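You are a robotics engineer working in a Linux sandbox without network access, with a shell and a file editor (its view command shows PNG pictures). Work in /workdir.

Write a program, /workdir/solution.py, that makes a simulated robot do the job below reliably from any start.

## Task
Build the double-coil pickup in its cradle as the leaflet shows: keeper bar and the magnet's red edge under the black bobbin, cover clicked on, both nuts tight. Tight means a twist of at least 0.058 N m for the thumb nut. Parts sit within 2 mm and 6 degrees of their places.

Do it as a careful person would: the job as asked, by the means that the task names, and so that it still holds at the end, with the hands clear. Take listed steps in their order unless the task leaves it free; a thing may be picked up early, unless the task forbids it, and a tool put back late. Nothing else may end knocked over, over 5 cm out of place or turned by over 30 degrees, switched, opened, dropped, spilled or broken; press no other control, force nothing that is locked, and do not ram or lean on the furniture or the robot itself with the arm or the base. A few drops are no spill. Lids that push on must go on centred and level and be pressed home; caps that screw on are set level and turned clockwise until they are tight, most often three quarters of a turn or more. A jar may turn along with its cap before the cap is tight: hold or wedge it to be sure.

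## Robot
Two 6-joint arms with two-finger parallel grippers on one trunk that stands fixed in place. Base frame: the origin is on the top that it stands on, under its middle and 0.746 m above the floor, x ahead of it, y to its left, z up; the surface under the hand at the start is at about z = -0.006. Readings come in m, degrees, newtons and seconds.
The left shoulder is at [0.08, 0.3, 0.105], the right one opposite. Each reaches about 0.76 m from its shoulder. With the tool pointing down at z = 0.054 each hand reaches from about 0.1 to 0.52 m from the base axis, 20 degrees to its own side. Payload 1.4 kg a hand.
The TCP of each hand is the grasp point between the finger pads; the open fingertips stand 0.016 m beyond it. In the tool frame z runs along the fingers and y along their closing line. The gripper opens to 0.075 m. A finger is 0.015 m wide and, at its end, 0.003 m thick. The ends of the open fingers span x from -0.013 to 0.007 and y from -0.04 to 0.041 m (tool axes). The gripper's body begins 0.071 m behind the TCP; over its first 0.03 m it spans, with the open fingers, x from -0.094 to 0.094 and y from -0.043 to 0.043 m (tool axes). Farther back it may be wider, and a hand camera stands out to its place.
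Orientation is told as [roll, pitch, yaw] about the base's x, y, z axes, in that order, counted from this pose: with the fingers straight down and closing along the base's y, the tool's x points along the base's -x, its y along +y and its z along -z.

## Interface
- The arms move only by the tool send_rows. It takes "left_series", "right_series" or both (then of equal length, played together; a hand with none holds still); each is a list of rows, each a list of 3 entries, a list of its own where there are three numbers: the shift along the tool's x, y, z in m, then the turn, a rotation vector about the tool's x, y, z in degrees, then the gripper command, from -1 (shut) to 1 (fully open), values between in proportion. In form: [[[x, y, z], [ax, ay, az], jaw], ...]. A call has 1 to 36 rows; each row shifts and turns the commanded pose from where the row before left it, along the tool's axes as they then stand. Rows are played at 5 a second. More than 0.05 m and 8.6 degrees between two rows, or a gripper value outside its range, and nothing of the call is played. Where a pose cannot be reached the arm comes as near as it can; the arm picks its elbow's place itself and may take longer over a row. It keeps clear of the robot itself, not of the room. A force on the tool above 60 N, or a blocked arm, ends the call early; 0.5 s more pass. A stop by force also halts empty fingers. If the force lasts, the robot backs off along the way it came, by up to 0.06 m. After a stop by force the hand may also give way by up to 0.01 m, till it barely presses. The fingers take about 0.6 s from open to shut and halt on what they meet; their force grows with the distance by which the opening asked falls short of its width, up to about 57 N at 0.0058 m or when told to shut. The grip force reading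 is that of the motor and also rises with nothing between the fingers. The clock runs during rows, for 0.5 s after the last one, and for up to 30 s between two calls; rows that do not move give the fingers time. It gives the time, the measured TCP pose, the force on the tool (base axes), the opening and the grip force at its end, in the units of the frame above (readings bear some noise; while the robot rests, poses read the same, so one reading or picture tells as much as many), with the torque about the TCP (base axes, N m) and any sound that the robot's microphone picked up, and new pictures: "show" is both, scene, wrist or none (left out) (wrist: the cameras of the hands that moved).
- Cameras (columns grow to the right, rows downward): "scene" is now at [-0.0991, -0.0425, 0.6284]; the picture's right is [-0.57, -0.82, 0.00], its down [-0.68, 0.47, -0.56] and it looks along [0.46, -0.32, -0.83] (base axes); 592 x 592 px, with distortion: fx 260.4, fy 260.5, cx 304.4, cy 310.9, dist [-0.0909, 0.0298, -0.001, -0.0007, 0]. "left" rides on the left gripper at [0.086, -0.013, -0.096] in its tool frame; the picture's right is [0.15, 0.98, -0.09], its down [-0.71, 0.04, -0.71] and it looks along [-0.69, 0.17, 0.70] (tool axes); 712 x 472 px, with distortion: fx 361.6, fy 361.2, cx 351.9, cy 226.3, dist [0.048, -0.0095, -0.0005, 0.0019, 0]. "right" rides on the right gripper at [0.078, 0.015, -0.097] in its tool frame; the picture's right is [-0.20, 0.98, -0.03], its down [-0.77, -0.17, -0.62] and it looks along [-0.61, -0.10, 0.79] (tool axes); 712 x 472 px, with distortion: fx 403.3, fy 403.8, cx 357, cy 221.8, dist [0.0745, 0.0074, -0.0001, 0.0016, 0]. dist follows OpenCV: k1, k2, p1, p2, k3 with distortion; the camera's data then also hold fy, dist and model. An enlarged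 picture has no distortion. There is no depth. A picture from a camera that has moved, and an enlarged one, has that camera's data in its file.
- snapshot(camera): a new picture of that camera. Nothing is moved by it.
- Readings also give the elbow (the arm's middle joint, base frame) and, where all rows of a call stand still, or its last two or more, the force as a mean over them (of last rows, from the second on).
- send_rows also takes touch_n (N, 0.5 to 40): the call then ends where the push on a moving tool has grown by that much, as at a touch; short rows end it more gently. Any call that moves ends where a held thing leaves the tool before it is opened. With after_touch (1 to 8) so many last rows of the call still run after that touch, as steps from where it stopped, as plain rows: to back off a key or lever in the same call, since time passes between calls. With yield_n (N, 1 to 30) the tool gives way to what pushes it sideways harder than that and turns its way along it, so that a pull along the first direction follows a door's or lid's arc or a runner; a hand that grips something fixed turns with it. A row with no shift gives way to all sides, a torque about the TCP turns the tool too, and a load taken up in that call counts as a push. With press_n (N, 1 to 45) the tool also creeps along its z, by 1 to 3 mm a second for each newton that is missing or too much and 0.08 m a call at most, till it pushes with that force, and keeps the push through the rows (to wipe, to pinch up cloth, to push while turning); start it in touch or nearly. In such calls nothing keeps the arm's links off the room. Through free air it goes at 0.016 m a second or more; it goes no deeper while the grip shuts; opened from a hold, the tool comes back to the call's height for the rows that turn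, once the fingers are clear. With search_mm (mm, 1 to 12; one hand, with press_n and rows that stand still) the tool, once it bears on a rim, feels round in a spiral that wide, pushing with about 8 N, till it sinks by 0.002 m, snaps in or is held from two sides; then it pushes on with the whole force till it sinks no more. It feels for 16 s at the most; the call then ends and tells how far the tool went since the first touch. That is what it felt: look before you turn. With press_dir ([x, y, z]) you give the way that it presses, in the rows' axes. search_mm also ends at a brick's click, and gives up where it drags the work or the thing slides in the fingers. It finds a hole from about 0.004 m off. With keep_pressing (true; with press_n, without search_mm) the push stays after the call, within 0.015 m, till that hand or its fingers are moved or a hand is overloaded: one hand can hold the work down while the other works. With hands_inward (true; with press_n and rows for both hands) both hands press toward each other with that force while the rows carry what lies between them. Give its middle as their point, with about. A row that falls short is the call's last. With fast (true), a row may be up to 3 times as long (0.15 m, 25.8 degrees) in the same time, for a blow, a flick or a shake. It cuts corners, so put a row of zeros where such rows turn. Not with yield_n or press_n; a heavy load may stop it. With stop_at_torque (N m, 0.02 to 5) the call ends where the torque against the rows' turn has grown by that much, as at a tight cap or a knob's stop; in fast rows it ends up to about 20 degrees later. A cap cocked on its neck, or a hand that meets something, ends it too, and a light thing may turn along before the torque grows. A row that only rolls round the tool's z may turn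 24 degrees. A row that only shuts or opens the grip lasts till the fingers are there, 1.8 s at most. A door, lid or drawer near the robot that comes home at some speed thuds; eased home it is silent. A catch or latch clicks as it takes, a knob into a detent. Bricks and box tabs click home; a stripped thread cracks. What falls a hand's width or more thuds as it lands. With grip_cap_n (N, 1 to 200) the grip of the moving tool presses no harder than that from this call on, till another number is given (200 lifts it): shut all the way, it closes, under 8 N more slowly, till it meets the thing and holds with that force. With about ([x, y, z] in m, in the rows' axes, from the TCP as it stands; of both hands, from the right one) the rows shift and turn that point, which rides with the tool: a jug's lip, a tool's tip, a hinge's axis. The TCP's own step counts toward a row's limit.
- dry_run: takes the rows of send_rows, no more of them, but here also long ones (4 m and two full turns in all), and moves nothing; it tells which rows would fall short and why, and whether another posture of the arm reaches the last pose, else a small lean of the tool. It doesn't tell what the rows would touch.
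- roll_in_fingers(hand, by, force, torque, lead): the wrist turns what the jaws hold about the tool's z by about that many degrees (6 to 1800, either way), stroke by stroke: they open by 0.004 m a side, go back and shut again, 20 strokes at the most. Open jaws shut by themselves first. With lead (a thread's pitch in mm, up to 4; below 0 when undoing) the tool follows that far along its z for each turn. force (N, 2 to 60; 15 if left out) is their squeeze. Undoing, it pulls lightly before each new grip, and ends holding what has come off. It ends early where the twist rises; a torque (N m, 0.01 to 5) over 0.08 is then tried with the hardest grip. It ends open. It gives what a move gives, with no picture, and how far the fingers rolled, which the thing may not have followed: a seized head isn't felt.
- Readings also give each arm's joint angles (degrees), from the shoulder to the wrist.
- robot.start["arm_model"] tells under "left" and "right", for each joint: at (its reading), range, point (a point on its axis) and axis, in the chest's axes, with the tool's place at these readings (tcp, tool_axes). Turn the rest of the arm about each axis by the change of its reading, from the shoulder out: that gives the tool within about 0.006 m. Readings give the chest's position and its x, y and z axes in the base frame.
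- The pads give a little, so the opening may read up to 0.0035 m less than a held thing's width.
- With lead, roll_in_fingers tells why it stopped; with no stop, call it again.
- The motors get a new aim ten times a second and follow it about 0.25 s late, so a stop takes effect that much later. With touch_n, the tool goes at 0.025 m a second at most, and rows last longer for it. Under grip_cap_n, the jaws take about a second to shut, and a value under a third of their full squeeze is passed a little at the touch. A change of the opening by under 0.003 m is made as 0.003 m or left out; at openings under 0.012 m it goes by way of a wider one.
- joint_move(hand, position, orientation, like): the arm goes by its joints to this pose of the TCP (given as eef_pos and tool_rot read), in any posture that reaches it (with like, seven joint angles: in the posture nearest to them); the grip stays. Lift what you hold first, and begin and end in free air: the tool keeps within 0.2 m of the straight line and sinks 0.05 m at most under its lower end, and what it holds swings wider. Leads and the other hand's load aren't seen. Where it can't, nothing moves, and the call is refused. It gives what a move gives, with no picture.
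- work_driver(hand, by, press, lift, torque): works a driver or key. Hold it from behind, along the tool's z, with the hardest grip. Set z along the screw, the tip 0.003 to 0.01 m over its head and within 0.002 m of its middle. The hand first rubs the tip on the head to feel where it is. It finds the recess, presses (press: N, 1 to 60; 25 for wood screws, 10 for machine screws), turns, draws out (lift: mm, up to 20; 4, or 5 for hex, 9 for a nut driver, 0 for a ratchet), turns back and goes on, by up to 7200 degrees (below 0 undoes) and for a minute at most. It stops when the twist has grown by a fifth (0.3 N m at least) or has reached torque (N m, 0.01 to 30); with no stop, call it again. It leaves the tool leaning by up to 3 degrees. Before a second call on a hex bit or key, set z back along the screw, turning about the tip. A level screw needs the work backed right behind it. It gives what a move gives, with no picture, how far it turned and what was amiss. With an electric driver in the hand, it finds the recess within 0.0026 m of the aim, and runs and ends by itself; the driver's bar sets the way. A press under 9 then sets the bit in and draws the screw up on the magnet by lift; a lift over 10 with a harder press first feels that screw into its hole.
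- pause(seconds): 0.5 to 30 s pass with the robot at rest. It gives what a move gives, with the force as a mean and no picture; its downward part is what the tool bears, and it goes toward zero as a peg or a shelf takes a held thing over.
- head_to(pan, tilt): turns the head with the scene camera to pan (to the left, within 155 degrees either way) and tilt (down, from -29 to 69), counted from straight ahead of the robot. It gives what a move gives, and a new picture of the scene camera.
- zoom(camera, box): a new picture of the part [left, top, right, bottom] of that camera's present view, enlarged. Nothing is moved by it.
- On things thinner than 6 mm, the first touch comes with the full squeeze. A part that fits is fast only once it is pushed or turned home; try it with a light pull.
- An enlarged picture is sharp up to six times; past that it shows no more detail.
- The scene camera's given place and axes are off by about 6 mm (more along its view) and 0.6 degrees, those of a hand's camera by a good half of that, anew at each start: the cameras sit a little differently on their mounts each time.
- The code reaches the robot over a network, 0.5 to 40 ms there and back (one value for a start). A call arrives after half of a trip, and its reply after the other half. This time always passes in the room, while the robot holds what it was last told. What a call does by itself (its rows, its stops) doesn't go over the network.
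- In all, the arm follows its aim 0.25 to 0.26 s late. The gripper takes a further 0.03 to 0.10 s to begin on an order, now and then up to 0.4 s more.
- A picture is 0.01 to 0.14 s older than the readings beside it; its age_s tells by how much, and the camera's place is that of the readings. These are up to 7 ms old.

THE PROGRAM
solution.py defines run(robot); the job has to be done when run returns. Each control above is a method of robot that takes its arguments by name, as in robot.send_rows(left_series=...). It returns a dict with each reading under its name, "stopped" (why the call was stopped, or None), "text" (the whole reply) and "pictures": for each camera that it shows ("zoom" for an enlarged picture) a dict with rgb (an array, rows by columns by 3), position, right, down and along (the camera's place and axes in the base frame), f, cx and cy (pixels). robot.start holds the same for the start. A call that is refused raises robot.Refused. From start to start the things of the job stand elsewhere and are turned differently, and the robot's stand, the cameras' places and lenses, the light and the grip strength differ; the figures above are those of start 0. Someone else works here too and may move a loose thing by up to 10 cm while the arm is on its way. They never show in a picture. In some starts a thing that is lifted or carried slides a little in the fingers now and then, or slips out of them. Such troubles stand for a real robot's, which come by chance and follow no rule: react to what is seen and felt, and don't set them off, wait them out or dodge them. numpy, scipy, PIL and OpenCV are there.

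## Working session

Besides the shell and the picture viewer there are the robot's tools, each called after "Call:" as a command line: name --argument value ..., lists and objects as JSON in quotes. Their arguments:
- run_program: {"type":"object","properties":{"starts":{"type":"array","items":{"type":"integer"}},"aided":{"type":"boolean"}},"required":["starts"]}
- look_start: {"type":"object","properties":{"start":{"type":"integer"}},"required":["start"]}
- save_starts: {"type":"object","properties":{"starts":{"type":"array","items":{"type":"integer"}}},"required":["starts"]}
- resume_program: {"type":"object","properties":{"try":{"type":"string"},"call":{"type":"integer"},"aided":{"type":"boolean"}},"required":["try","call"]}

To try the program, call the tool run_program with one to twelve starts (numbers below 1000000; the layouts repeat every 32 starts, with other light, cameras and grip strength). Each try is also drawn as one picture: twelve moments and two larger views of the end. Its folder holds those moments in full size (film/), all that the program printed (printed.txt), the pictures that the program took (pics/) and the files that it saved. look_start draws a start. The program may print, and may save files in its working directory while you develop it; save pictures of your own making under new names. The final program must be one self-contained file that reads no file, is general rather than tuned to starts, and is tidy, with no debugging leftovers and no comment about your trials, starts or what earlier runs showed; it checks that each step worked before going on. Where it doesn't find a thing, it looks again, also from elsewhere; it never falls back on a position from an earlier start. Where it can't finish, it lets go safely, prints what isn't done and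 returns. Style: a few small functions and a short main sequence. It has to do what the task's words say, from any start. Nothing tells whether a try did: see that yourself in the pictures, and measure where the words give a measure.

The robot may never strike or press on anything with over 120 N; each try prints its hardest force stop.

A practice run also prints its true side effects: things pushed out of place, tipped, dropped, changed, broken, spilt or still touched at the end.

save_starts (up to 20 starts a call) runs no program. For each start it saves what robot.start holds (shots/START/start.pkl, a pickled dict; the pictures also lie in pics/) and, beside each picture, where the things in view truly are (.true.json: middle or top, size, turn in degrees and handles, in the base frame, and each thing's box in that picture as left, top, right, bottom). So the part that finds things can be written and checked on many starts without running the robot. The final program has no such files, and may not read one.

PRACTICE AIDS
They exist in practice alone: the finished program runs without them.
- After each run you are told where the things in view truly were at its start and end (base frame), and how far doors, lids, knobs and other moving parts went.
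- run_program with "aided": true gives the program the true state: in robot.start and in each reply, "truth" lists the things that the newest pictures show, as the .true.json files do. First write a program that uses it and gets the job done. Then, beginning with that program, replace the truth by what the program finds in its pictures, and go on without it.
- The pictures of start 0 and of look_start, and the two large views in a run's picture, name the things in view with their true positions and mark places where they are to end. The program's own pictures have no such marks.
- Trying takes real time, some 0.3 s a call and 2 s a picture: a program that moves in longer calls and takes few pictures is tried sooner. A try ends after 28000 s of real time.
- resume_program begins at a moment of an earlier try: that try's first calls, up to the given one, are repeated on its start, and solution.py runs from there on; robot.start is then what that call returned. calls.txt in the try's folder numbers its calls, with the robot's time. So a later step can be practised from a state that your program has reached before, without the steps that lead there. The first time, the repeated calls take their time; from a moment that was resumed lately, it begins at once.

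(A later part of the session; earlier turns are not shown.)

```bash
cd /workdir && cat src/f_bench.py src/i_run.py
```

```text
# ---------------------------------------------------------------- what stands where

class Bench:
    """The cradle's pose, the fixed things round it, and the poses of the loose and the seated parts."""

    def __init__(self, cradle, facing):
        self.cradle, self.facing, self.neighbours = cradle, facing, []
        self.loose, self.seated, self.mistaken, self.colours = {}, {}, {}, {}

    def spot(self, x=0.0, y=0.0, z=0.0, yaw=0.0):
        """A pose given at nominal size in the cradle's frame."""
        return self.cradle @ shift(*np.array([x, y, z]) * Shape.scale) @ turn(z=yaw)

    def find_neighbours(self, view):
        table = self.spot(z=TABLE)
        board, scale = best_size(view, NEXT_BOARD, table @ shift(-590), [1.5, 1.5, 0.1, 0.01, 0.01, 0.1])
        leaflet = locate(view, LEAFLET_CORNER, table @ shift(-210, 160), [55, 22, 0.1, 0.1, 0.1, 6], 3, 3000)
        robot = locate(view, ROBOT_PLATES, shift(z=table[2, 3]), [10, 10, 3, 0.1, 0.1, 0.7], 3, 1500)
        DBG.log('neighbours', robot.share, six_of(robot.T).round(), board.share, scale, leaflet.share, six_of(inv(table) @ leaflet.T))  #D
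        self.neighbours = [(NEXT_BOARD.resized(scale), board.T), (LEAFLET, leaflet.T), (BIN_AND_SHIRTS, table),
                           (LEAFLET, table @ shift(-817, 150)), (ROBOT_FEET, robot.T)]

    def built(self):
        return Group([(BASE, np.eye(4))] + [(part.shape, inv(self.cradle) @ T) for part, T in self.seated.items()])

    def solids(self, but=None):
        parts = [(part.shape, T) for part, T in {**self.loose, **self.seated}.items() if part is not but]
        return Group([(TABLE_TOP, self.spot(z=TABLE)), (WORK_BOARD, self.cradle)] + self.neighbours + parts)

    def follow_board(self, view):
        """Note where the work board stands now, with all that is on it."""
        spread = [3, 3, 0.01, 0.001, 0.001, 2]
        fit = locate(view, WORK_BOARD, self.cradle, spread)
        if fit.share < 0.5:
            leads = scan(view, CRADLE, [turn(z=yaw) for yaw in range(-135, -44, 5)], self.cradle[2, 3])
            fit = best([fit] + [locate(view, WORK_BOARD, T, spread) for T in leads[:4]])
        change = six_of(inv(self.cradle) @ fit.T) * [1, 1, 0, 0, 0, 1]
        DBG.log('board now', fit.share, change)  #D
        if fit.share > 0.4 and norm(change) > 1:
            way = self.cradle @ offset(change) @ inv(self.cradle)
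            for parts in (self.loose, self.seated):
                parts.update({part: way @ T for part, T in parts.items() if not self.beyond_board(T)})
            self.cradle = way @ self.cradle

    def beyond_board(self, T):
        return norm(np.maximum(np.abs((inv(self.cradle) @ T)[:2, 3]) / Shape.scale - (280, 100), 0))

    def on_rest(self, part, T, camera):
        rests = [self.spot(x, y, RESTS) for x, y in part.rests]
        apart = [norm(gap(rest, along_sight(T, camera, rest[2, 3]))[:3]) for rest in rests]
        return tilt_of(T) < 5 and min(apart, default=99) < 3 + part.size[0] / 8

    def on_guides(self, part, T):
        at = inv(self.spot(*part.at, max(part.entry - 1, part.seat + 4.5))) @ T
        in_line = part.round or abs(wrap(yaw_of(at), 180)) < 6
        return norm(at[:2, 3]) < 5 and at[2, 3] < 0 and tilt_of(T) < 20 and in_line

    def resting(self, part, T, camera):
        """Pose T, slid along a camera's line of sight as far down as the part can lie in full view."""
        if self.on_rest(part, T, camera):
            return along_sight(T, camera, self.spot(z=RESTS)[2, 3])
        solids, rims = self.solids(part), part.shape.points(inv(part.middle))[::3]
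        body = carry(part.middle, np.vstack([rims, rims * [1, 1, 0.3]]))
        for height in self.spot(z=TABLE)[2, 3] + np.arange(-2, 70, 0.5):
            points = carry(along_sight(T, camera, height), body)
            if solids.clearance(points).min() > -2 and solids.hides(points, camera[:3, 3], -2).mean() < 0.25:
                return along_sight(T, camera, height + 1.75)
        return T

    def colour(self, view, part, T):
        """The colour along the part's nearest edge, or the magnet's red one, balanced by the board's wood."""
        length, width, height = np.array(part.size) * Shape.scale
        lines = [carry(T, np.linspace((-0.3 * length, y, z), (0.3 * length, y, z), 15))
                 for y in (width / 2 - 1.4, 1.4 - width / 2) for z in (height - 0.6, 0.6)]
        line = lines[0] if part is BAR_MAGNET else min(lines, key=lambda points: norm(points[7] - view.camera[:3, 3]))
        board = carry(self.spot(z=BOARD), [(x, y, 0) for x in range(-255, 256, 10) for y in range(-85, 86, 10)])
        board = board[view.sees(board) & ~self.solids().hides(board + [0, 0, 2], view.camera[:3, 3], 1)]
        wood = np.median(sample(view.rgb, view.project(board)), axis=0) if len(board) > 12 else WOOD
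        rgb = np.median(sample(view.rgb, view.project(line)), axis=0) * WOOD / np.maximum(wood, 1)
        return cv2.cvtColor(np.float32([[rgb / max(255, rgb.max())]]), cv2.COLOR_RGB2Lab)[0, 0]

    def flat_under(self, part, T):
        """Whether the ground is all of one height under a part."""
        places = part.shape.points(T)[::7, None] * [1, 1, 0]
        column = carry(shift(z=self.cradle[2, 3]), [(0, 0, z) for z in range(-20, 25, 3)])
        return np.ptp(np.sum(self.solids(part).clearance(places + column) < 0, axis=1)) == 0

    def identify(self, view, part, guess, reach):
        """The part's pose near a guess; the other way round only if the picture clearly tells so."""
        def twin(T):
            return T @ part.middle @ turn(*part.twin) @ inv(part.middle)

        def evidence(one):
            expected = norm(gap(guess, one.T)[3:]) < 90 and abs(fit.count - other.count) < 20
            return (one.share - 0.35 + 0.1 * expected) * one.count * (1 + part.tint(*self.colour(view, part, one.T)))

        guesses = (guess, twin(guess)) if part.twin else (guess,)
        fit = best(outline(view, part, T, reach, self.flat_under(part, guess)) for T in guesses)
        if part.twin is None:
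            return fit
        other = refine(view, part.shape, twin(fit.T), [0.5, 0.5, 0.5, 0.2, 0.2, 0.2])
        DBG.log('twins', part.name, *[x for f in (fit, other) for x in (int(tilt_of(f.T)), f.share, f.count, evidence(f))])  #D
        return max(fit, other, key=evidence)

    def leads(self, view, part):
        """Likely poses of a part in an overhead view: on the rests, level elsewhere, then on its side or tipped."""
        yield from (self.spot(x, y, RESTS, yaw) for yaw in (0, -12, 12, -24, 24) for x, y in part.rests)
        yaws = [turn(z=yaw) for yaw in range(0, 180, 6)]
        level = yaws[:1] if part.round else yaws
        tips = [turn(*carry(turn(z=yaw_of(self.cradle) + way), (20, 0, 0))) for way in range(0, 360, 90)]
        on_side = [yaw @ turn(x=face) for face in part.faces[1:2] for yaw in yaws]
        for k, attitudes in enumerate(filter(None, (level, on_side, [tip @ yaw for tip in tips for yaw in level]))):
            if (part.shape, k) not in view.leads:
                view.leads[part.shape, k] = scan(view, part.shape, [T @ inv(part.middle) for T in attitudes],
                                                 (self.spot(z=BOARD) @ part.middle)[2, 3])
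            yield from view.leads[part.shape, k][:14]

    def search(self, view, part):
        """Look for a part all over an overhead view, and note where it lies."""
        others = [T for other, T in {**self.loose, **self.seated}.items() if other.shape is part.shape or other.round]
        taken = [(T @ part.middle)[:3, 3] for T in others + self.mistaken.get(part, [])]
        fits = [Fit(None, 0.55)]
        k = -1  #D
        for lead in self.leads(view, part):
            k += 1  #D
            rough = locate(view, part.shape, lead, [3, 3, 2, 3, 3, 4], 1)
            if rough.share > 0.4 and (part is BAR_MAGNET or part.tint(*self.colour(view, part, rough.T))):
                fit = self.identify(view, part, self.resting(part, rough.T, view.camera), 2)
                apart = [norm(along_sight(fit.T @ part.middle, view.camera, at[2])[:3, 3] - at) for at in taken]
                DBG.log('  lead', k, rough.share, fit.share, fit.count, six_of(inv(self.cradle) @ fit.T).round(), self.colour(view, part, fit.T).round())  #D
                if part.tint(*self.colour(view, part, fit.T)) and min(apart, default=99) > 7:
                    on_rest = fit.share > 0.6 and self.on_rest(part, fit.T, view.camera)
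                    fits.append(replace(fit, share=fit.share + 0.2 * on_rest - self.beyond_board(fit.T) / 2000))
                    if fits[-1].share > 0.8:
                        break
        if best(fits).T is not None:
            self.colours[part] = self.colour(view, part, best(fits).T)
            self.loose[part] = self.resting(part, best(fits).T, view.camera)
            DBG.log('FOUND', part.name, k, np.array([f.share for f in fits[1:]]), six_of(inv(self.cradle) @ self.loose[part]).round(), self.colour(view, part, self.loose[part]).round())  #D

    def tell_bars_apart(self):
        """Of the two like bars, the yellower one is the maple spacer."""
        if self.colours[KEEPER][2] > self.colours[SPACER][2]:
            self.loose[KEEPER], self.loose[SPACER] = self.loose[SPACER], self.loose[KEEPER]

    def doubt(self, part):
        self.mistaken.setdefault(part, []).append(self.loose.pop(part))

    def free_spots(self, part):
        """Poses on the board or the table with flat, free room for the part and the fingers."""
        solids, radius = self.solids(part), part.size[0] / 2 + 8
        disc = np.array([(x, y, 0) for x in np.linspace(-1, 1, 21) for y in np.linspace(-1, 1, 21)])
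        disc = disc[norm(disc) <= 1]
        spots = [self.spot(x, y, BOARD if y > -100 else TABLE)
                 for x in range(-220, 221, 20) for y in range(-220, 61, 20)]
        return [T for T in spots if solids.clearance(carry(T, disc * (radius + 12) + [0, 0, 4])).min() > 3
                and solids.clearance(carry(T, disc * radius - [0, 0, 1])).max() < 0]


# ---------------------------------------------------------------- ways to take a part

class Hold:
    """One arm's grip on a part: `pose` is the hand's in the part's frame."""

    def __init__(self, bench, arm, part, attitude):
        self.bench, self.arm, self.part, self.solids = bench, arm, part, bench.solids(part)
        points = part.shape.points(inv(part.middle @ attitude))
        _, y, z = points[np.abs(points[:, 0]) < (9 if part.round else 5)].T
        top = min(z[side * y > np.max(side * y) - 0.15].max() for side in BOTH)
        self.square = attitude[2, 2] > 0.999 and (part.round or abs(attitude[1, 1]) > 0.999)
        tips = (part.hold - part.size[2] / 2) * Shape.scale if self.square else top - 7.5
        self.pose = part.middle @ attitude @ shift(z=tips)
        self.slack = max(0.0, top - min(3.4, part.size[2] - 0.8) - tips)
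        self.width, self.spare = np.ptp(y), 10.0
        eye = (inv(part.middle) @ self.pose @ arm.camera)[:3, 3]
        self.handicap = (arm.side == "left") + 0.2 * (abs(eye[2]) < 0.22 * norm(eye))
        self.seat = self.way_to_fit() if self.square and arm.side == "right" else None

    def cost(self, T):
        """How awkward the hold is for the arm with the part at T."""
        hand = T @ self.pose
        lean = tilt_of(hand) / (39 if self.arm.side == "right" else 28)
        room = self.arm.room(hand, self.solids) if lean < 1 else -np.inf
        angles = self.arm.posture(hand @ shift(z=22), 3) if np.isfinite(room) else None
        if angles is None:
            return np.inf
        return 1 + 0.5 * lean ** 2 + (angles[5] / 250) ** 2 + 200 / (room + 10) ** 2 + self.handicap

    def adapt(self, T):
        """Shift the grip, and narrow the opening, till the fingers have room; tells at what cost."""
        cost = self.cost(T)
        if cost == np.inf:
            return cost
        options = [(0.1 * z + 0.1 * abs(x) + (10 - spare) ** 2 / 20, x, z, spare) for spare in (10, 7, 4)
                   for x in ((0,) if self.part.round else (0, -3, 3)) for z in np.linspace(0, self.slack, 5)]
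        for extra, x, z, spare in sorted(options):
            skin = Fingers(min(WIDE_OPEN, self.width + spare)).skin
            if self.solids.clearance(carry(T @ self.pose @ shift(x, 0, z), skin)).min() > -0.3:
                self.pose, self.spare = self.pose @ shift(x, 0, z), spare
                return cost + extra
        return np.inf

    def above(self, T, opening, least):
        """The hand's pose on its way down to the part, as low as fingers so wide open have room."""
        hands = [T @ self.pose @ shift(z=z) for z in range(least, 60, 3)]
        skin = Fingers(opening).skin
        return next((hand for hand in hands if self.solids.clearance(carry(hand, skin)).min() > 4), hands[-1])

    def way_to_fit(self):
        """The part's frame on the cradle if it can be fitted with this hold, else None."""
        for yaw in (90,) if self.part.round else (self.bench.facing, self.bench.facing + 180):
            turned = wrap(yaw - yaw_of(self.pose))
            in_reach = self.arm.posture(self.bench.spot(*self.part.at, SCREW_TOP, yaw), 4) is not None
            if in_reach and (self.part is not BAR_MAGNET or abs(turned) < 90):
                return self.bench.spot(*self.part.at, yaw=turned)
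        return None


def holds_of(bench, arms, part):
    """All holds that the fingers can span, save those that would wedge them between the work's screws."""
    across = [turn(x=-face) @ lean for face in part.faces
              for lean in [turn(y=angle) for angle in (0, -18, 18, -36, 36)] + [turn(x=14), turn(x=-14)]]
    by_the_ends = [turn(x=-angle) @ turn(z=90) for angle in range(0, max(part.faces) + 1, 18)]
    all_round = [turn(z=angle) for angle in (30, 60, 120, 150) if part.round]
    holds = [Hold(bench, arm, part, attitude @ turn(z=way))
             for arm in arms for attitude in across + by_the_ends + all_round for way in (0, 180)]
    widest = 55 if norm(gap(bench.cradle, bench.loose[part])[:2]) < 25 else WIDE_OPEN - 1.5
    return [hold for hold in holds if hold.width < widest]


def lay_downs(part, spot):
    """Pairs of the pose in which the part is let go on a spot, and the one into which it falls."""
    def on_spot(yaw, roll):
        T = turn(z=yaw) @ turn(x=roll) @ inv(part.middle)
        return spot @ shift(z=-part.shape.points(T)[:, 2].min()) @ T

    tipping = np.degrees(np.arctan2(*part.size[1:]))
    return [(on_spot(yaw, face + short), on_spot(yaw, face)) for yaw in range(0, 360, 30) for face in part.faces
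            for short in (0, 18, 36) if face + short <= max(part.faces) and short < 0.66 * abs(face - tipping)]


def plan(bench, arms, part, tried):
    """The next hold, and where to lay the part down with it if it has to be turned or handed on first."""
    T, plain = bench.loose[part], holds_of(bench, arms, part)
    holds = [copy.copy(hold) for hold in plain]
    first = np.array([hold.adapt(T) + 1.5 * tried[k] for k, hold in enumerate(holds)])
    left = np.array([np.inf if hold.seat is None else 0.0 for hold in holds])
    if np.min(first + left) < np.min(first) + 2.5:
        return holds, np.argmin(first + left), None
    start = holds[np.argmin(first)].arm
    spots = sorted(bench.free_spots(part), key=lambda spot: abs(arms[0].distance(spot) - 300)
                   + 2 * max(0, start.distance(spot) - 380) + 0.2 * norm(gap(spot, T)[:3]))
    while spots and np.isfinite(first).any():
        pairs, remaining = lay_downs(part, spots[0]), left
        spots = [spot for spot in spots if norm(gap(spot, spots[0])[:3]) > 45]
        put = np.array([[hold.cost(a) + norm(gap(a, b)[3:]) / 100 for hold in holds] for a, b in pairs])
        take = np.array([[copy.copy(hold).adapt(b) for hold in plain] for _, b in pairs])
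        for _ in range(3):
            onward = put + np.min(take + remaining, axis=1, keepdims=True)
            remaining = np.minimum(remaining, onward.min(axis=0))
        k = np.argmin(first + onward.min(axis=0))
        if np.isfinite(first[k] + onward[:, k].min()):
            return holds, k, pairs[np.argmin(onward[:, k])]
    return holds, None, None


def run(robot):
    builder = Builder(robot)
    to_do = [(builder.fit, part) for part in PARTS] + [(builder.tighten, nut) for nut in (RIGHT_NUT, LEFT_NUT)]
    try:
        builder.persist(builder.get_ready)
        while to_do:
            builder.persist(*to_do[0])
            to_do.pop(0)
    except builder.mishaps as trouble:
        print(f"Stopped: {trouble}. Not done:", ", ".join(f"{step.__name__} the {part.name}" for step, part in to_do))
        with suppress(*builder.mishaps):
            builder.free_fingers()
    with suppress(*builder.mishaps):
        if builder.busy:
            builder.park(builder.busy)
```

```bash
cd /workdir && cat src/g_job.py
```

```text
# ---------------------------------------------------------------- getting about

class Worker:
    """Moves the arms about the bench, finds the parts and takes them."""

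    PARKING = {"right": (-124, 400, 130), "left": (25, 210, 130)}

    def __init__(self, robot):
        self.robot, self.mishaps = robot, (Trouble, robot.Refused, ValueError)
        self.right, self.left = self.arms = Arm(robot, "right"), Arm(robot, "left")
        self.bench = self.robot_base = self.busy = self.hold = self.held = None
        self.tried, self.gaps = Counter(), defaultdict(list)

    def park(self, arm):
        end = arm.around(*(-85, 230, 130) if self.hold and arm is self.right else self.PARKING[arm.side])
        drawn = arm.around(arm.bearing(arm.hand), 230, 130)
        stops = [*(self.route(arm, drawn) if self.bench else [drawn]), arm.drawn_in(end, 230), end]
        arm.go(*map(arm.within_reach, stops))
        if arm.astray:
            arm.renew_aim()
        self.busy = None

    def route(self, arm, target):
        """Stops that lead up and over everything, with the arm drawn in where something tall is in the way."""
        def over(T, distance):
            roll = np.clip(wrap(yaw_of(T) - arm.bearing(T)), -105, 105)
            height = max(T[2, 3], self.bench.spot(z=SCREW_TOP)[2, 3] + 28)
            return arm.around(arm.bearing(T), min(distance, arm.distance(T)), height) @ turn(z=roll)

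        start, routes = arm.hand @ shift(z=10), {}
        for distance in (np.inf, 300, 230, 180) if self.busy else (230, 180):
            with suppress(Trouble):
                stops = [arm.within_reach(T) for T in (start, over(start, distance), over(target, distance), target)]
                bulk = [carry(arm.truly(aim, angles, arm.errors), Fingers.BULK) for angles, aim in arm.way_to(stops)]
                routes.setdefault(min(8, round(self.bench.solids().clearance(np.vstack(bulk)).min())), stops)
        if not routes:
            raise Trouble("a place is out of reach")
        return routes[max(routes)]

    def travel(self, arm, target, run_in=20.0):
        """Cross over to the target, and come in along the fingers."""
        if self.busy not in (arm, None):
            self.park(self.busy)
        stops, self.busy = self.route(arm, target @ shift(z=run_in)), arm
        arm.go(*stops)
        arm.run_in(target)

    def survey(self):
        """The whole table, by the head's camera."""
        if self.busy:
            self.park(self.busy)
        plain = self.robot.snapshot(camera="scene")["pictures"]["scene"]
        whole = View(plain)
        boxes = [frame(plain, whole.camera, box(shift(x, y), 280, 250), 6)
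                 for x in (130, 400) for y in (-600, -360, -120, 120)]
        tiles = [View(self.robot.zoom(camera="scene", box=corners)["pictures"]["zoom"]) for corners in boxes]
        return overhead([whole] + tiles, (-40, -730), (570, 290))

    def aligned(self, view):
        view.blockers = [(arm.bulk(), np.eye(4), 0) for arm in self.arms]
        view.move(self.robot_base)
        self.bench.follow_board(view)
        if not self.bench.neighbours:
            self.bench.find_neighbours(view)
        view.blockers += [(shape, T, -4) for shape, T in self.bench.neighbours if shape in (LEAFLET, ROBOT_FEET)]
        return view

    def look_round(self):
        """Overhead views of the table: by the head's camera, then by the hand's from several places."""
        yield self.aligned(self.survey())
        arm = self.right
        for x, y in ((x, y) for y in (-30, -170) for x in (0, 140, 280, -140, -280)):
            place = self.bench.spot(x, y, 65)
            self.travel(arm, arm.around(arm.bearing(place), np.clip(arm.distance(place), 160, 400), place[2, 3]), 5)
            close, middle = arm.look(box(arm.hand, 400, 400), 1), arm.hand[:2, 3]
            view = overhead([close], middle - 170, middle + 170)
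            view.blockers = close.blockers + [(shape, T, 0) for shape, T in self.bench.neighbours[1:]]
            yield view

    def calibrate(self, arm):
        """Learn the arm's errors by looking at the cradle from several postures."""
        side = self.bench.spot(z=PLATE, yaw=self.bench.facing)
        ahead = shift(*side[:3, 3]) @ turn(z=arm.bearing(side))
        across = ahead @ turn(z=-72 if self.bench.facing else 72)
        arm.sights, arm.jaw = [], WIDE_OPEN
        self.travel(arm, arm.drawn_in(ahead @ shift(z=70), 380))
        arm.learn_fingers()
        arm.learn_errors(self.bench.cradle)
        for stop in (across @ shift(-15, 0, 50), across @ shift(-100, 0, 55), ahead @ shift(50, 0, 70) @ turn(x=18),
                     ahead @ shift(-30, 0, 45) @ turn(-15, -15), side @ shift(-90, 0, 55), side @ shift(-10, 0, 35)):
            stop = arm.drawn_in(stop, 380)
            if arm.room(stop, self.bench.solids()) > 8:
                arm.go(stop)
                arm.learn_errors(self.bench.cradle)
        if len(arm.sights) < 3:
            raise Trouble("the hand's camera does not make out the cradle")

    def feel_scale(self):
        """Touch the base plate: its true distance from the camera tells the size of all things."""
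        arm, bench = self.right, self.bench
        arm.open_to(30)
        arm.go(bench.spot(z=PLATE + 30, yaw=bench.facing))
        arm.run_in(bench.spot(z=PLATE + 7, yaw=bench.facing))
        arm.learn_errors(bench.cradle)
        if not arm.sink(bench.spot(z=PLATE - 8, yaw=bench.facing), TOUCH + 2):
            arm.learn_errors(bench.cradle, touching=True)
        arm.camera = turn(*arm.errors[13:16]) @ arm.camera
        arm.errors[13:16] = 0
        arm.go(arm.hand @ shift(z=30))

    def get_ready(self):
        """Find the cradle, learn the right arm's errors on it, and note where the parts lie."""
        for arm in self.arms:
            self.park(arm)
        for pan in (-20, -35, -5):
            self.robot.head_to(pan=pan, tilt=58)
            view = self.survey()
            fit, scale = find_cradle(view)
            DBG.log('cradle', fit.share, scale, six_of(fit.T)); DBG.keep('scene', view)  #D
            if fit.share > 0.4:
                break
        else:
            raise Trouble("the cradle is not to be seen")
        facing = 180 * (abs(wrap(yaw_of(fit.T) + 180 - self.right.bearing(fit.T))) < 106)
        self.bench, Shape.scale = Bench(shift(*fit.T[:3, 3]) @ turn(z=yaw_of(fit.T)), facing), scale
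        self.bench.find_neighbours(view)
        self.calibrate(self.right)
        self.feel_scale()
        guess = shift(*gap(view.camera, fit.T)[:3] * (Shape.scale / scale - 1)) @ fit.T
        fit = locate(view, WORK_BOARD, guess, [2, 2, 2, 0.3, 0.3, 0.5])
        self.robot_base, self.bench.neighbours = self.bench.cradle @ inv(fit.T), []
        DBG.log('board', fit.share, six_of(self.robot_base))  #D
        view = self.aligned(view)
        view.blockers = view.blockers[2:]
        for part in PARTS:
            self.bench.search(view, part)
        DBG.pic('parts', view, [(p.shape, T) for p, T in self.bench.loose.items()] + [(WORK_BOARD, self.bench.cradle)])  #D
        for bar in {KEEPER, SPACER} - set(self.bench.loose):
            self.find(bar)
        self.bench.tell_bars_apart()

    def find(self, part):
        for view in self.look_round():
            self.bench.search(view, part)
            if part not in self.bench.loose and self.bench.mistaken.pop(part, None):
                self.bench.search(view, part)
            DBG.pic('find', view, [(p.shape, T) for p, T in self.bench.loose.items()]); DBG.keep('find', view, bench=DBG.bench(self.bench))  #D
            if part in self.bench.loose:
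                return
        raise Trouble("the " + part.name + " is not to be seen")

    def hover(self, hold):
        """Look at the part from close by. True if it lies as expected."""
        arm, part, bench = hold.arm, hold.part, self.bench
        expected = bench.loose[part]
        if len(arm.sights) < 3:
            self.calibrate(arm)
        arm.trim, arm.jaw = np.zeros(6), WIDE_OPEN
        self.travel(arm, hold.above(expected, WIDE_OPEN, 24))
        view = arm.look(part.corners(expected, 18), 5)
        fit = bench.identify(view, part, expected, 4)
        if fit.share < 0.55:
            fit = best([fit, bench.identify(view, part, expected, 10)])
        change = gap(expected @ part.middle, fit.T @ part.middle)
        DBG.log('hover', part.name, fit.share, change.round(1), 'tilt', tilt_of(fit.T)); DBG.pic('hover', view, [(part.shape, fit.T)], '%.2f' % fit.share); DBG.keep('hover', view, guess=expected, part=part.name, bench=DBG.bench(bench))  #D
        if fit.share < 0.45:
            bench.doubt(part)
            return False
        alike = norm(change[:3]) < 12 and norm(change[3:5] if part.round else change[3:]) < 8
        bench.loose[part] = along_sight(fit.T, view.camera, expected[2, 3]) if alike and part.round else fit.T
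        return alike and not bench.on_guides(part, bench.loose[part])

    def measure(self, arm, part, guess):
        view = arm.look(part.corners(guess, 6), 5)
        slant = 0.3 if abs(guess[2, 2]) > 0.999 else 1.5
        fit = locate(view, part.shape, guess, [1.5, 1.5, 1.5, slant, slant, 1])
        DBG.log('measure', part.name, fit.share, six_of(inv(guess) @ fit.T), 'z', (inv(self.bench.cradle) @ fit.T)[2, 3] / Shape.scale); DBG.pic('measure', view, [(part.shape, fit.T)], '%.2f' % fit.share); DBG.keep('measure', view, guess=guess, part=part.name, fit=fit.T)  #D
        if fit.share < 0.35:
            raise Trouble("the " + part.name + " has moved")
        return along_sight(fit.T, view.camera, guess[2, 3]) if part.round else fit.T

    def pick(self, hold):
        """Grip the part. A small one's height is felt, since a picture tells it poorly."""
        arm, part, T = hold.arm, hold.part, self.bench.loose[hold.part]
        arm.jaw = min(WIDE_OPEN, hold.width + 30)
        arm.run_in(hold.above(T, arm.jaw, 8))
        T = self.measure(arm, part, T)
        arm.open_to(hold.width + hold.spare)
        if part.round and hold.square and T[2, 2] > 0.99:
            if not arm.sink(T @ hold.pose @ shift(z=-25), step=2.5):
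                arm.trim[2] -= np.clip(hold.solids.clearance(carry(arm.hand, Fingers(arm.jaw).skin)).min(), -3, 3)
            DBG.log('ground', arm.trim[2], arm.push)  #D
            arm.go(T @ hold.pose @ shift(z=4), stride=8)
            T = self.measure(arm, part, T)
        grasp = T @ hold.pose
        arm.sink(grasp, step=3)
        arm.settle(grasp, 1.0, 0.8)
        if gap(grasp, arm.hand)[2] > 5:
            raise Trouble("the fingers do not get down to the " + part.name)
        for attempt in range(5):
            if attempt:
                arm.open_to(hold.width + hold.spare)
                arm.nudge([0, 0, np.clip(gap(arm.hand, grasp)[2], -2, 2), 0, 0, 0])
            arm.grip(25)
            miss = six_of(inv(grasp) @ arm.hand)
            DBG.log('gripped', arm.opening, hold.width, miss, arm.push)  #D
            exact = hold.square and part.floor - part.hold > part.entry - 3
            if abs(miss[2]) < (0.6 if exact else 1.5) or (miss[2] > 0 and arm.push > TOUCH + 1):
                break
        if not -3 < arm.opening - hold.width < 1.2:
            raise Trouble("the fingers missed the " + part.name)
        del self.bench.loose[part]
        self.hold, self.held = hold, inv(hold.pose @ offset(miss * [1, 0, 1, 0, 1, 0]))

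    def release(self, arm):
        self.hold = None
        if not arm.jaw:
            arm.open_to(arm.opening + 8)
        arm.go(arm.within_reach(arm.hand @ shift(z=20)), stride=8)

    def lay_down(self, let_go, resting):
        arm, part = self.hold.arm, self.hold.part
        hand = let_go @ inv(self.held)
        self.travel(arm, shift(z=12) @ hand, 10)
        arm.sink(shift(z=-8) @ hand, step=2)
        DBG.log('laid', gap(hand, arm.hand).round(1), arm.push)  #D
        self.bench.loose[part] = resting
        self.release(arm)

    def fetch(self, part):
        """Take the part in a hold that can fit it, laying it down and taking it anew where needed.

        A part that is on its guides already stays there, since pulling at it could lift the whole work.
        """
        for _ in range(12):
            if part not in self.bench.loose:
                self.find(part)
            if self.bench.on_guides(part, self.bench.loose[part]):
                return
            holds, k, lay_down = plan(self.bench, self.arms, part, self.tried)
            if k is None:
                self.bench.doubt(part)
                continue
            DBG.log('PLAN', part.name, k, holds[k].arm.side, six_of(holds[k].pose).round(), 'spare', holds[k].spare, 'lean', tilt_of(self.bench.loose[part] @ holds[k].pose), lay_down and six_of(inv(self.bench.cradle) @ lay_down[0]).round())  #D
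            self.tried[k] += 1
            if not self.hover(holds[k]):
                self.tried[k] -= 0.8
                continue
            self.pick(holds[k])
            self.tried.clear()
            if lay_down is None:
                return
            self.lay_down(*lay_down)
        raise Trouble("the " + part.name + " cannot be taken")
```

```bash
cd /workdir && cat src/h_build.py; cat e_fault.py; cat build.py
```

```text
# ---------------------------------------------------------------- building

class Builder(Worker):
    """Fits the parts onto the base plate."""

    def register(self, view):
        """Correct the hand's pose, and the view's, by where the work is seen."""
        arm, built, cradle = self.right, self.bench.built(), self.bench.cradle
        fit = locate(view, built, cradle, [1.2, 1.2, 0.4, 0.15, 0.15, 0.5], 2)
        if fit.share < 0.5:
            fit = best([fit, locate(view, built, cradle, [3, 3, 0.6, 0.2, 0.2, 1], 4)])
        DBG.pic('work', view, [(built, fit.T)] + [b[:2] for b in view.blockers[1:]], '%.2f' % fit.share); DBG.fit = fit  #D
        if fit.share < 0.3:
            raise Trouble("the work is not where it was")
        view.move(cradle @ inv(fit.T))
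        arm.trim = gap(arm.truly(arm.read, arm.angles, arm.errors), view.camera @ inv(arm.camera))

    def look_at_work(self, points):
        self.right.trim *= [1, 1, 0, 0, 0, 0]
        return self.right.look(np.vstack([box(self.bench.cradle, 104, 50, 0, 25), points]))

    def watch(self, part):
        """One picture tells how the part sits in the fingers, and where the hand is over the work."""
        arm = self.right
        if arm.opening < self.hold.width - 3.5:
            raise Trouble("the " + part.name + " has left the fingers")
        view = self.look_at_work(part.corners(arm.hand @ self.held, 2))
        DBG.keep('watch', view, part=part.name, hand=arm.hand, held=self.held, bench=DBG.bench(self.bench))  #D
        model = Group([(part.shape, self.held)])
        own = locate(view, model, arm.hand, [1, 0.3, 0.5, 0.4, 1, 0.4])
        slid = locate(view, model, arm.hand, [4, 0.3, 3, 0.5, 8, 0.5], 1 if own.share > 0.7 else 4, 800)
        if slid.share > own.share + 0.12:
            DBG.log('SLID', own.share, slid.share, six_of(inv(arm.hand) @ slid.T))  #D
            held = self.held = inv(arm.hand) @ slid.T @ self.held
        else:
            held = inv(arm.hand) @ own.T @ self.held
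        view.blockers.append((part.shape, arm.hand @ held, 0.8))
        self.register(view)
        DBG.log('watch', own.share, slid.share, 'held', six_of(held @ inv(self.held))[[0, 1, 2, 4]].round(1), DBG.fit.share, 'trim', arm.trim[:3].round(1), 'off', six_of(inv(self.hold.seat) @ arm.hand @ held).round(1), 'F', arm.push)  #D
        return held

    def insert(self, part):
        """Set the part down on its guides, lifting it and aiming anew until it goes on."""
        arm, seat, entry = self.right, self.hold.seat, part.entry * Shape.scale
        outward = shift(*self.bench.cradle[:3, 1] * np.sign(part.at[1]) * 0.7) @ seat
        self.travel(arm, outward @ shift(z=entry + 8) @ inv(self.held))
        for k in range(20):
            held = self.watch(part)
            lowest = max(part.seat * Shape.scale, part.floor * Shape.scale + held[2, 3])
            x, y, z = (inv(seat) @ arm.hand @ held)[:3, 3]
            if lowest > entry - 1.3:
                if z < lowest + 2 and norm([x / 2, y]) < 0.3 + 0.01 * k:
                    break
                arm.settle(seat @ shift(z=lowest + 1.2) @ inv(held), 0.3, 0.6)
            elif z < entry - 1.3 and norm([x, y]) < 1.5:
                arm.sink((outward if part.shape is BAR else seat) @ shift(z=lowest) @ inv(held), TOUCH + 2, 2)
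                break
            elif z > entry + 4:
                arm.settle(outward @ shift(z=entry + 1.7) @ inv(held), 0.6, 0.9)
            else:
                aim = seat @ shift(*carry(turn(z=137.5 * k), [0.3 * np.sqrt(max(0, k - 2)), 0, 0]))
                arm.settle(aim @ shift(z=entry + 1.7) @ inv(held), 0.45, 0.9)
                arm.sink(aim @ shift(z=entry - 2.5) @ inv(held))
        else:
            raise Trouble("the " + part.name + " does not go on")
        DBG.log('SUNK', part.name, 'pecks', k, six_of(inv(seat) @ arm.hand @ held).round(1), arm.push)  #D
        if part.shape is NUT:
            self.stroke(part, -100, arm.hand[2, 3] - 2)
        self.release(arm)

    def inspect(self, part, yaw):
        """The part's pose on the work."""
        arm, bench, seat = self.right, self.bench, self.bench.spot(*part.at, part.seat)
        arm.jaw = WIDE_OPEN
        for viewpoint in (bench.spot(z=44, yaw=yaw), bench.spot(*part.at, 56, yaw)):
            arm.go(viewpoint)
            view = self.look_at_work(box(bench.cradle, 112, 60, 0, 30))
            DBG.keep('inspect', view, part=part.name, bench=DBG.bench(bench))  #D
            view.blockers.append((part.shape, seat, 1.0))
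            self.register(view)
            view.blockers[-1] = (bench.built(), bench.cradle, -0.5)
            fit = best(locate(view, part.shape, seat @ shift(z=z), [0.7, 0.7, 1.5, 2, 2, 1], 2) for z in (0, 3))
            DBG.log('INSPECT', part.name, DBG.fit.share, fit.share, fit.count, six_of(inv(seat) @ fit.T).round(1), bench.colour(view, part, fit.T).round()); DBG.pic('inspect', view, [(part.shape, fit.T)], '%.2f' % fit.share)  #D
            if fit.share > 0.48 and (part is not BAR_MAGNET or part.tint(*bench.colour(view, part, fit.T))):
                return fit.T
        bench.loose.pop(part, None)
        raise Trouble("the " + part.name + " is not on its place")

    def press(self, part, force, along, yaw):
        arm = self.right
        top = self.bench.spot(part.at[0] + along, part.at[1], part.seat + part.size[2], yaw)
        arm.open_to(part.pushers * Shape.scale)
        arm.run_in(top @ shift(z=10))
        arm.settle(top @ shift(z=8), 0.7, 1.5)
        arm.sink(top @ shift(z=-3), step=2)
        arm.sink(top @ shift(z=-12), force, 4 + force / 12)
        DBG.log('pressed', arm.push, arm.heard_snap)  #D
        arm.follow([top @ shift(z=15)], stride=8)

    def press_home(self, part, yaw):
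        """Check that the part is in its place, pressing it down while it stands high or has yet to click."""
        bench, seat = self.bench, self.bench.spot(*part.at, part.seat)
        bench.loose[part] = seat
        for along in (0, -15, 15, None):
            bench.loose[part] = self.inspect(part, yaw)
            miss = six_of(inv(seat) @ bench.loose[part])
            placed = part.round or (miss[2] < 2.2 and norm(miss[:2]) < 1.6 and norm(miss[3:]) < 5)
            if placed and (part is not PICKUP_COVER or self.right.heard_snap or along is None):
                del bench.loose[part]
                play = np.array([1, 1, part.shape is NUT, 0, 0, 1]) * (part is not PICKUP_COVER)
                bench.seated[part] = seat @ offset(miss * play)
                return
            if along is not None:
                self.press(part, (42 if part is PICKUP_COVER else 9) + 8 * bool(along), along, yaw)
        raise Trouble("the " + part.name + " does not go down")

    def fit(self, part):
        self.fetch(part)
        yaw = 90 if part.round else self.bench.facing
        if self.hold:
            yaw = yaw_of(inv(self.bench.cradle) @ self.hold.seat @ self.hold.pose)
            self.insert(part)
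        else:
            self.travel(self.right, self.bench.spot(z=56, yaw=yaw))
        self.press_home(part, yaw)

    def persist(self, step, *parts):
        """Do a step; after a mishap, free the fingers and begin again."""
        for attempts_left in range(7, -1, -1):
            try:
                if attempts_left < 7:
                    self.free_fingers()
                return step(*parts)
            except self.mishaps:
                DBG.log('TROUBLE', repr(__import__('sys').exception()))  #D
                if not attempts_left:
                    raise

    def free_fingers(self):
        """Draw back and look at the bench anew. A part is let go if on its guides, else laid on a free spot."""
        bench, hold = self.bench, self.hold
        if self.robot_base is None:
            return
        if hold and bench.on_guides(hold.part, hold.arm.hand @ self.held):
            bench.loose[hold.part], self.hold = bench.spot(*hold.part.at, hold.part.seat), None
        if self.busy and not (self.hold and hold.arm.opening > hold.width - 3.5):
            self.release(self.busy)
        self.aligned(self.survey())
        if self.hold:
            spots = sorted(bench.free_spots(hold.part), key=lambda spot: abs(hold.arm.distance(spot) - 280))
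            pairs = [pair for spot in spots[:12:3] for pair in lay_downs(hold.part, spot)]
            self.lay_down(*min(pairs, key=lambda pair: hold.cost(pair[0])))

    def stroke(self, nut, roll, height, pace=16):
        """Turn the hand about the nut's screw till the wrist has that roll."""
        arm = self.right
        axis = shift(*self.bench.spot(*nut.at)[:2, 3], height)
        start = wrap(yaw_of(arm.hand) - arm.bearing(axis))
        yaws = arm.bearing(axis) + np.linspace(start, roll, int(abs(roll - start) / pace) + 2)
        arm.follow([axis @ turn(z=yaw) for yaw in yaws], fast=True)
        return axis @ turn(z=yaws[-1])

    def nut_gap(self, nut):
        """How far the nut stands over the ring. The ring and the cover also tell where the hand is."""
        arm, bench, seat = self.right, self.bench, self.bench.spot(*nut.at, nut.seat)
        view = arm.look(box(bench.spot(*nut.at), 30, 30, 15, 35), 6)
        DBG.keep('nut', view, part=nut.name, bench=DBG.bench(self.bench))  #D
        view.blockers.append((NUT, seat @ shift(z=1), 2.5))
        around = Group([(part.shape, inv(seat) @ bench.seated[part]) for part in (PICKUP_COVER, MOUNTING_RING)])
        found = locate(view, around, seat, [2.5, 2.5, 0.5, 0.1, 0.1, 0.7], 4)
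        view.blockers.pop()
        if found.share > 0.35:
            arm.trim[:2] += 0.6 * gap(found.T, seat)[:2]
        fit = locate(view, NUT, found.T @ shift(z=1), [0.4, 0.4, 2, 0.1, 0.1, 0.1])
        DBG.pic('nut', view, [(NUT, fit.T), (around, found.T)], '%.2f' % fit.share); DBG.fit = (found.share, fit.share)  #D
        if fit.share < 0.3:
            raise Trouble("the " + nut.name + " is not between the fingers")
        seen, eye = (carry(inv(found.T), T[:3, 3]) for T in (fit.T, view.camera))
        return seen[2] - eye[2] * (seen[:2] @ eye[:2]) / (eye[:2] @ eye[:2])

    def tighten(self, nut):
        """Turn the nut clockwise, stroke by stroke, until it stands still on the ring and the pads slip on it."""
        arm, gaps = self.right, self.gaps[nut]
        height = self.bench.spot(z=nut.floor)[2, 3]
        arm.jaw = 22
        self.travel(arm, self.bench.spot(*nut.at, 40, 90), 5)
        self.register(self.look_at_work(nut.corners(self.bench.seated[nut])))
        arm.run_in(self.bench.spot(*nut.at, nut.floor + 2, 90))
        for _ in range(30):
            start = self.stroke(nut, 100, height + 2.5, 21)
            gaps.append(self.nut_gap(nut))
            DBG.log('gap', gaps[-1], DBG.nut(self.bench, nut), six_of(inv(self.bench.spot(*nut.at)) @ arm.hand)[:3].round(1), np.array(DBG.fit), arm.trim[:3].round(1))  #D
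            now = np.median(gaps[-4:])
            if len(gaps) > 7 and now < gaps[0] - 1 and abs(np.median(gaps[-8:-4]) - now) < 0.25:
                self.bench.seated[nut] = self.bench.spot(*nut.at, nut.seat)
                self.release(arm)
                return self.inspect(nut, 90)
            arm.settle(start @ shift(z=-2.5), 1.2, 1.0)
            arm.grip(28)
            if arm.opening < 0.7 * nut.size[0]:
                raise Trouble("the fingers missed the " + nut.name)
            with suppress(Trouble):
                self.stroke(nut, -100, arm.hand[2, 3] - 1.5)
            arm.open_to(22)
        raise Trouble("the " + nut.name + " does not come down")

DBG.limit=3000
def _once(cls,name,keys):
    f=getattr(cls,name);keys=set(keys)
    def g(self,*a):
        k=a[0].name if a else None
        r=f(self,*a)
        if k in keys and k in('maple spacer','cream bobbin','left sleeve','left nut'):self.bench.loose.pop(a[0],None)
        if k in keys:keys.discard(k);raise Trouble('INJECTED %s %s'%(name,k))
        return r
    g.__name__=name;setattr(cls,name,g)
_once(Builder,'feel_scale',[None])
_once(Builder,'inspect',['maple spacer','magnet','cream bobbin','cover','left sleeve','mounting ring','left nut'])
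_lr=Worker.look_round
def _look(self):
    for k,v in enumerate(_lr(self)):
        if k or not self.skip:yield v
Worker.look_round=_look;Worker.skip=False
_fit=Builder.fit;_lost={'black bobbin','right sleeve','right nut'}
def fit(self,part):
    if part.name in _lost:
        _lost.discard(part.name);T=self.bench.loose.pop(part,None);DBG.log('FORGOT',part.name,None if T is None else six_of(inv(self.bench.cradle)@T).round())
        self.skip=True
        try:self.find(part)
        finally:self.skip=False
    return _fit(self,part)
Builder.fit=fit
import sys,glob
src='\n\n\n'.join(open(f).read().strip('\n') for f in sorted(glob.glob('/workdir/src/*.py')))+'\n'
if sys.argv[1]=='final':
    src=''.join(l for l in src.splitlines(True) if not l.rstrip().endswith('#D')).rstrip()+'\n'
else:
    src+=open('/workdir/dbg.py').read()+''.join(open(f).read() for f in sys.argv[2:])
compile(src,'solution.py','exec');open('/workdir/solution.py','w').write(src);print(len(src.splitlines()),'lines')
```

```bash
cd /workdir && for s in 143 150; do echo == $s; grep -n -i -E "cream|trouble|FOUND|inject" runs/042_start$s/log.txt | cut -c1-200 | tail -25; done
```

```text
== 143
1746:[1103 551s] twins cream bobbin 0 0.75 431 345.2 179 0.71 360 255.97
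1748:[1103 551s] twins cream bobbin 157 0.55 332 130.42 22 0.43 404 62.3
1750:[1103 551s] twins cream bobbin 157 0.55 332 130.42 22 0.43 404 62.3
1752:[1103 551s] twins cream bobbin 2 0.77 429 363.22 177 0.75 362 287.35
1754:[1103 551s] twins cream bobbin 0 0.75 431 346.0 179 0.7 360 248.75
1756:[1103 551s] twins cream bobbin 154 0.46 323 68.08 25 0.42 397 54.47
1758:[1103 551s] twins cream bobbin 157 0.55 332 130.42 22 0.43 404 62.3
1760:[1103 551s] FOUND cream bobbin 41 [0.77 0.75 0.4  0.52] [  4.  -2.   1.  -3.   0. 179.] [95. -3. 26.]
1763:[1112 551s] twins cream bobbin 2 0.78 427 367.67 177 0.75 361 287.45
1765:[1112 551s] twins cream bobbin 0 0.75 431 345.2 179 0.7 360 254.17
1767:[1112 551s] twins cream bobbin 157 0.54 332 126.55 22 0.43 404 65.62
1769:[1112 551s] twins cream bobbin 157 0.55 332 130.42 22 0.43 404 62.3
1771:[1112 551s] twins cream bobbin 2 0.77 427 360.46 177 0.75 361 287.45
1773:[1112 551s] twins cream bobbin 0 0.76 431 351.57 179 0.71 360 257.77
1775:[1112 551s] twins cream bobbin 157 0.54 332 126.55 22 0.42 404 58.98
1777:[1112 551s] FOUND cream bobbin 41 [0.77 0.76 0.51] [  4.  -3.   2.  -4.  -0. 178.] [95. -3. 27.]
1780:[1121 551s] twins cream bobbin 2 0.77 429 362.42 177 0.75 362 292.74
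1782:[1121 551s] twins cream bobbin 0 0.76 431 349.98 179 0.71 360 261.38
1784:[1121 551s] twins cream bobbin 157 0.55 332 130.42 22 0.43 404 62.3
1786:[1121 551s] twins cream bobbin 2 0.79 427 377.28 177 0.75 361 288.35
1788:[1121 551s] twins cream bobbin 0 0.76 431 349.18 179 0.72 360 264.99
1790:[1121 551s] twins cream bobbin 157 0.54 332 126.55 22 0.43 404 62.3
1792:[1121 551s] twins cream bobbin 157 0.55 332 130.42 22 0.43 404 62.3
1794:[1121 551s] FOUND cream bobbin 41 [0.79 0.76 0.51 0.52] [  4.  -3.   2.  -4.  -0. 178.] [95. -3. 26.]
1795:[1121 551s] TROUBLE Trouble('the cream bobbin cannot be taken')
== 150
1946:[1168 1346s] twins cream bobbin 89 1.0 63 94.5 90 1.0 63 81.9
1948:[1168 1346s] twins cream bobbin 89 1.0 63 94.5 90 1.0 63 81.9
1950:[1168 1346s] FOUND cream bobbin 22 [0.78 0.47 0.48 0.94] [-91. 207.  -4.  69.  69.  69.] [73.  1.  9.]
1953:[1177 1346s] twins cream bobbin 4 0.79 424 369.98 175 0.78 352 303.2
1955:[1177 1346s] twins cream bobbin 89 0.46 354 80.08 90 0.46 352 149.76
1957:[1177 1346s] twins cream bobbin 90 0.48 354 162.59 89 0.45 356 70.03
1959:[1177 1346s] twins cream bobbin 89 1.0 128 192.0 90 1.0 128 166.4
1961:[1177 1346s] twins cream bobbin 89 1.0 119 178.5 90 1.0 119 154.7
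1963:[1177 1346s] twins cream bobbin 90 1.0 63 94.5 89 1.0 63 81.9
1965:[1177 1346s] twins cream bobbin 89 1.0 63 94.5 90 1.0 63 81.9
1967:[1177 1346s] twins cream bobbin 89 1.0 63 94.5 90 1.0 63 81.9
1969:[1177 1346s] twins cream bobbin 90 1.0 108 140.4 89 1.0 110 165.0
1971:[1177 1346s] FOUND cream bobbin 24 [0.79 0.46 0.48 0.95] [-91. 189.  -4.  69.  70.  70.] [73.  1.  9.]
1974:[1186 1346s] twins cream bobbin 9 0.78 422 364.82 170 0.8 351 316.27
1976:[1186 1346s] twins cream bobbin 90 0.47 352 153.38 89 0.46 354 80.08
1978:[1186 1346s] twins cream bobbin 90 0.49 354 171.6 89 0.47 356 85.28
1980:[1186 1346s] twins cream bobbin 89 1.0 128 192.0 90 1.0 128 166.4
1982:[1186 1346s] twins cream bobbin 89 1.0 119 178.5 90 1.0 119 154.7
1984:[1186 1346s] twins cream bobbin 90 1.0 63 94.5 89 1.0 63 81.9
1986:[1186 1346s] twins cream bobbin 89 1.0 63 94.5 90 1.0 63 81.9
1988:[1186 1346s] twins cream bobbin 89 1.0 63 94.5 90 1.0 63 81.9
1990:[1186 1346s] twins cream bobbin 90 1.0 108 140.4 89 1.0 109 163.5
1992:[1186 1346s] twins cream bobbin 89 1.0 128 192.0 90 1.0 128 166.4
1994:[1186 1346s] FOUND cream bobbin 25 [0.78 0.47 0.49 0.95] [-91. 196.  -4.  69.  70.  70.] [72.  1.  9.]
1995:[1186 1346s] TROUBLE Trouble('the cream bobbin cannot be taken')
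```

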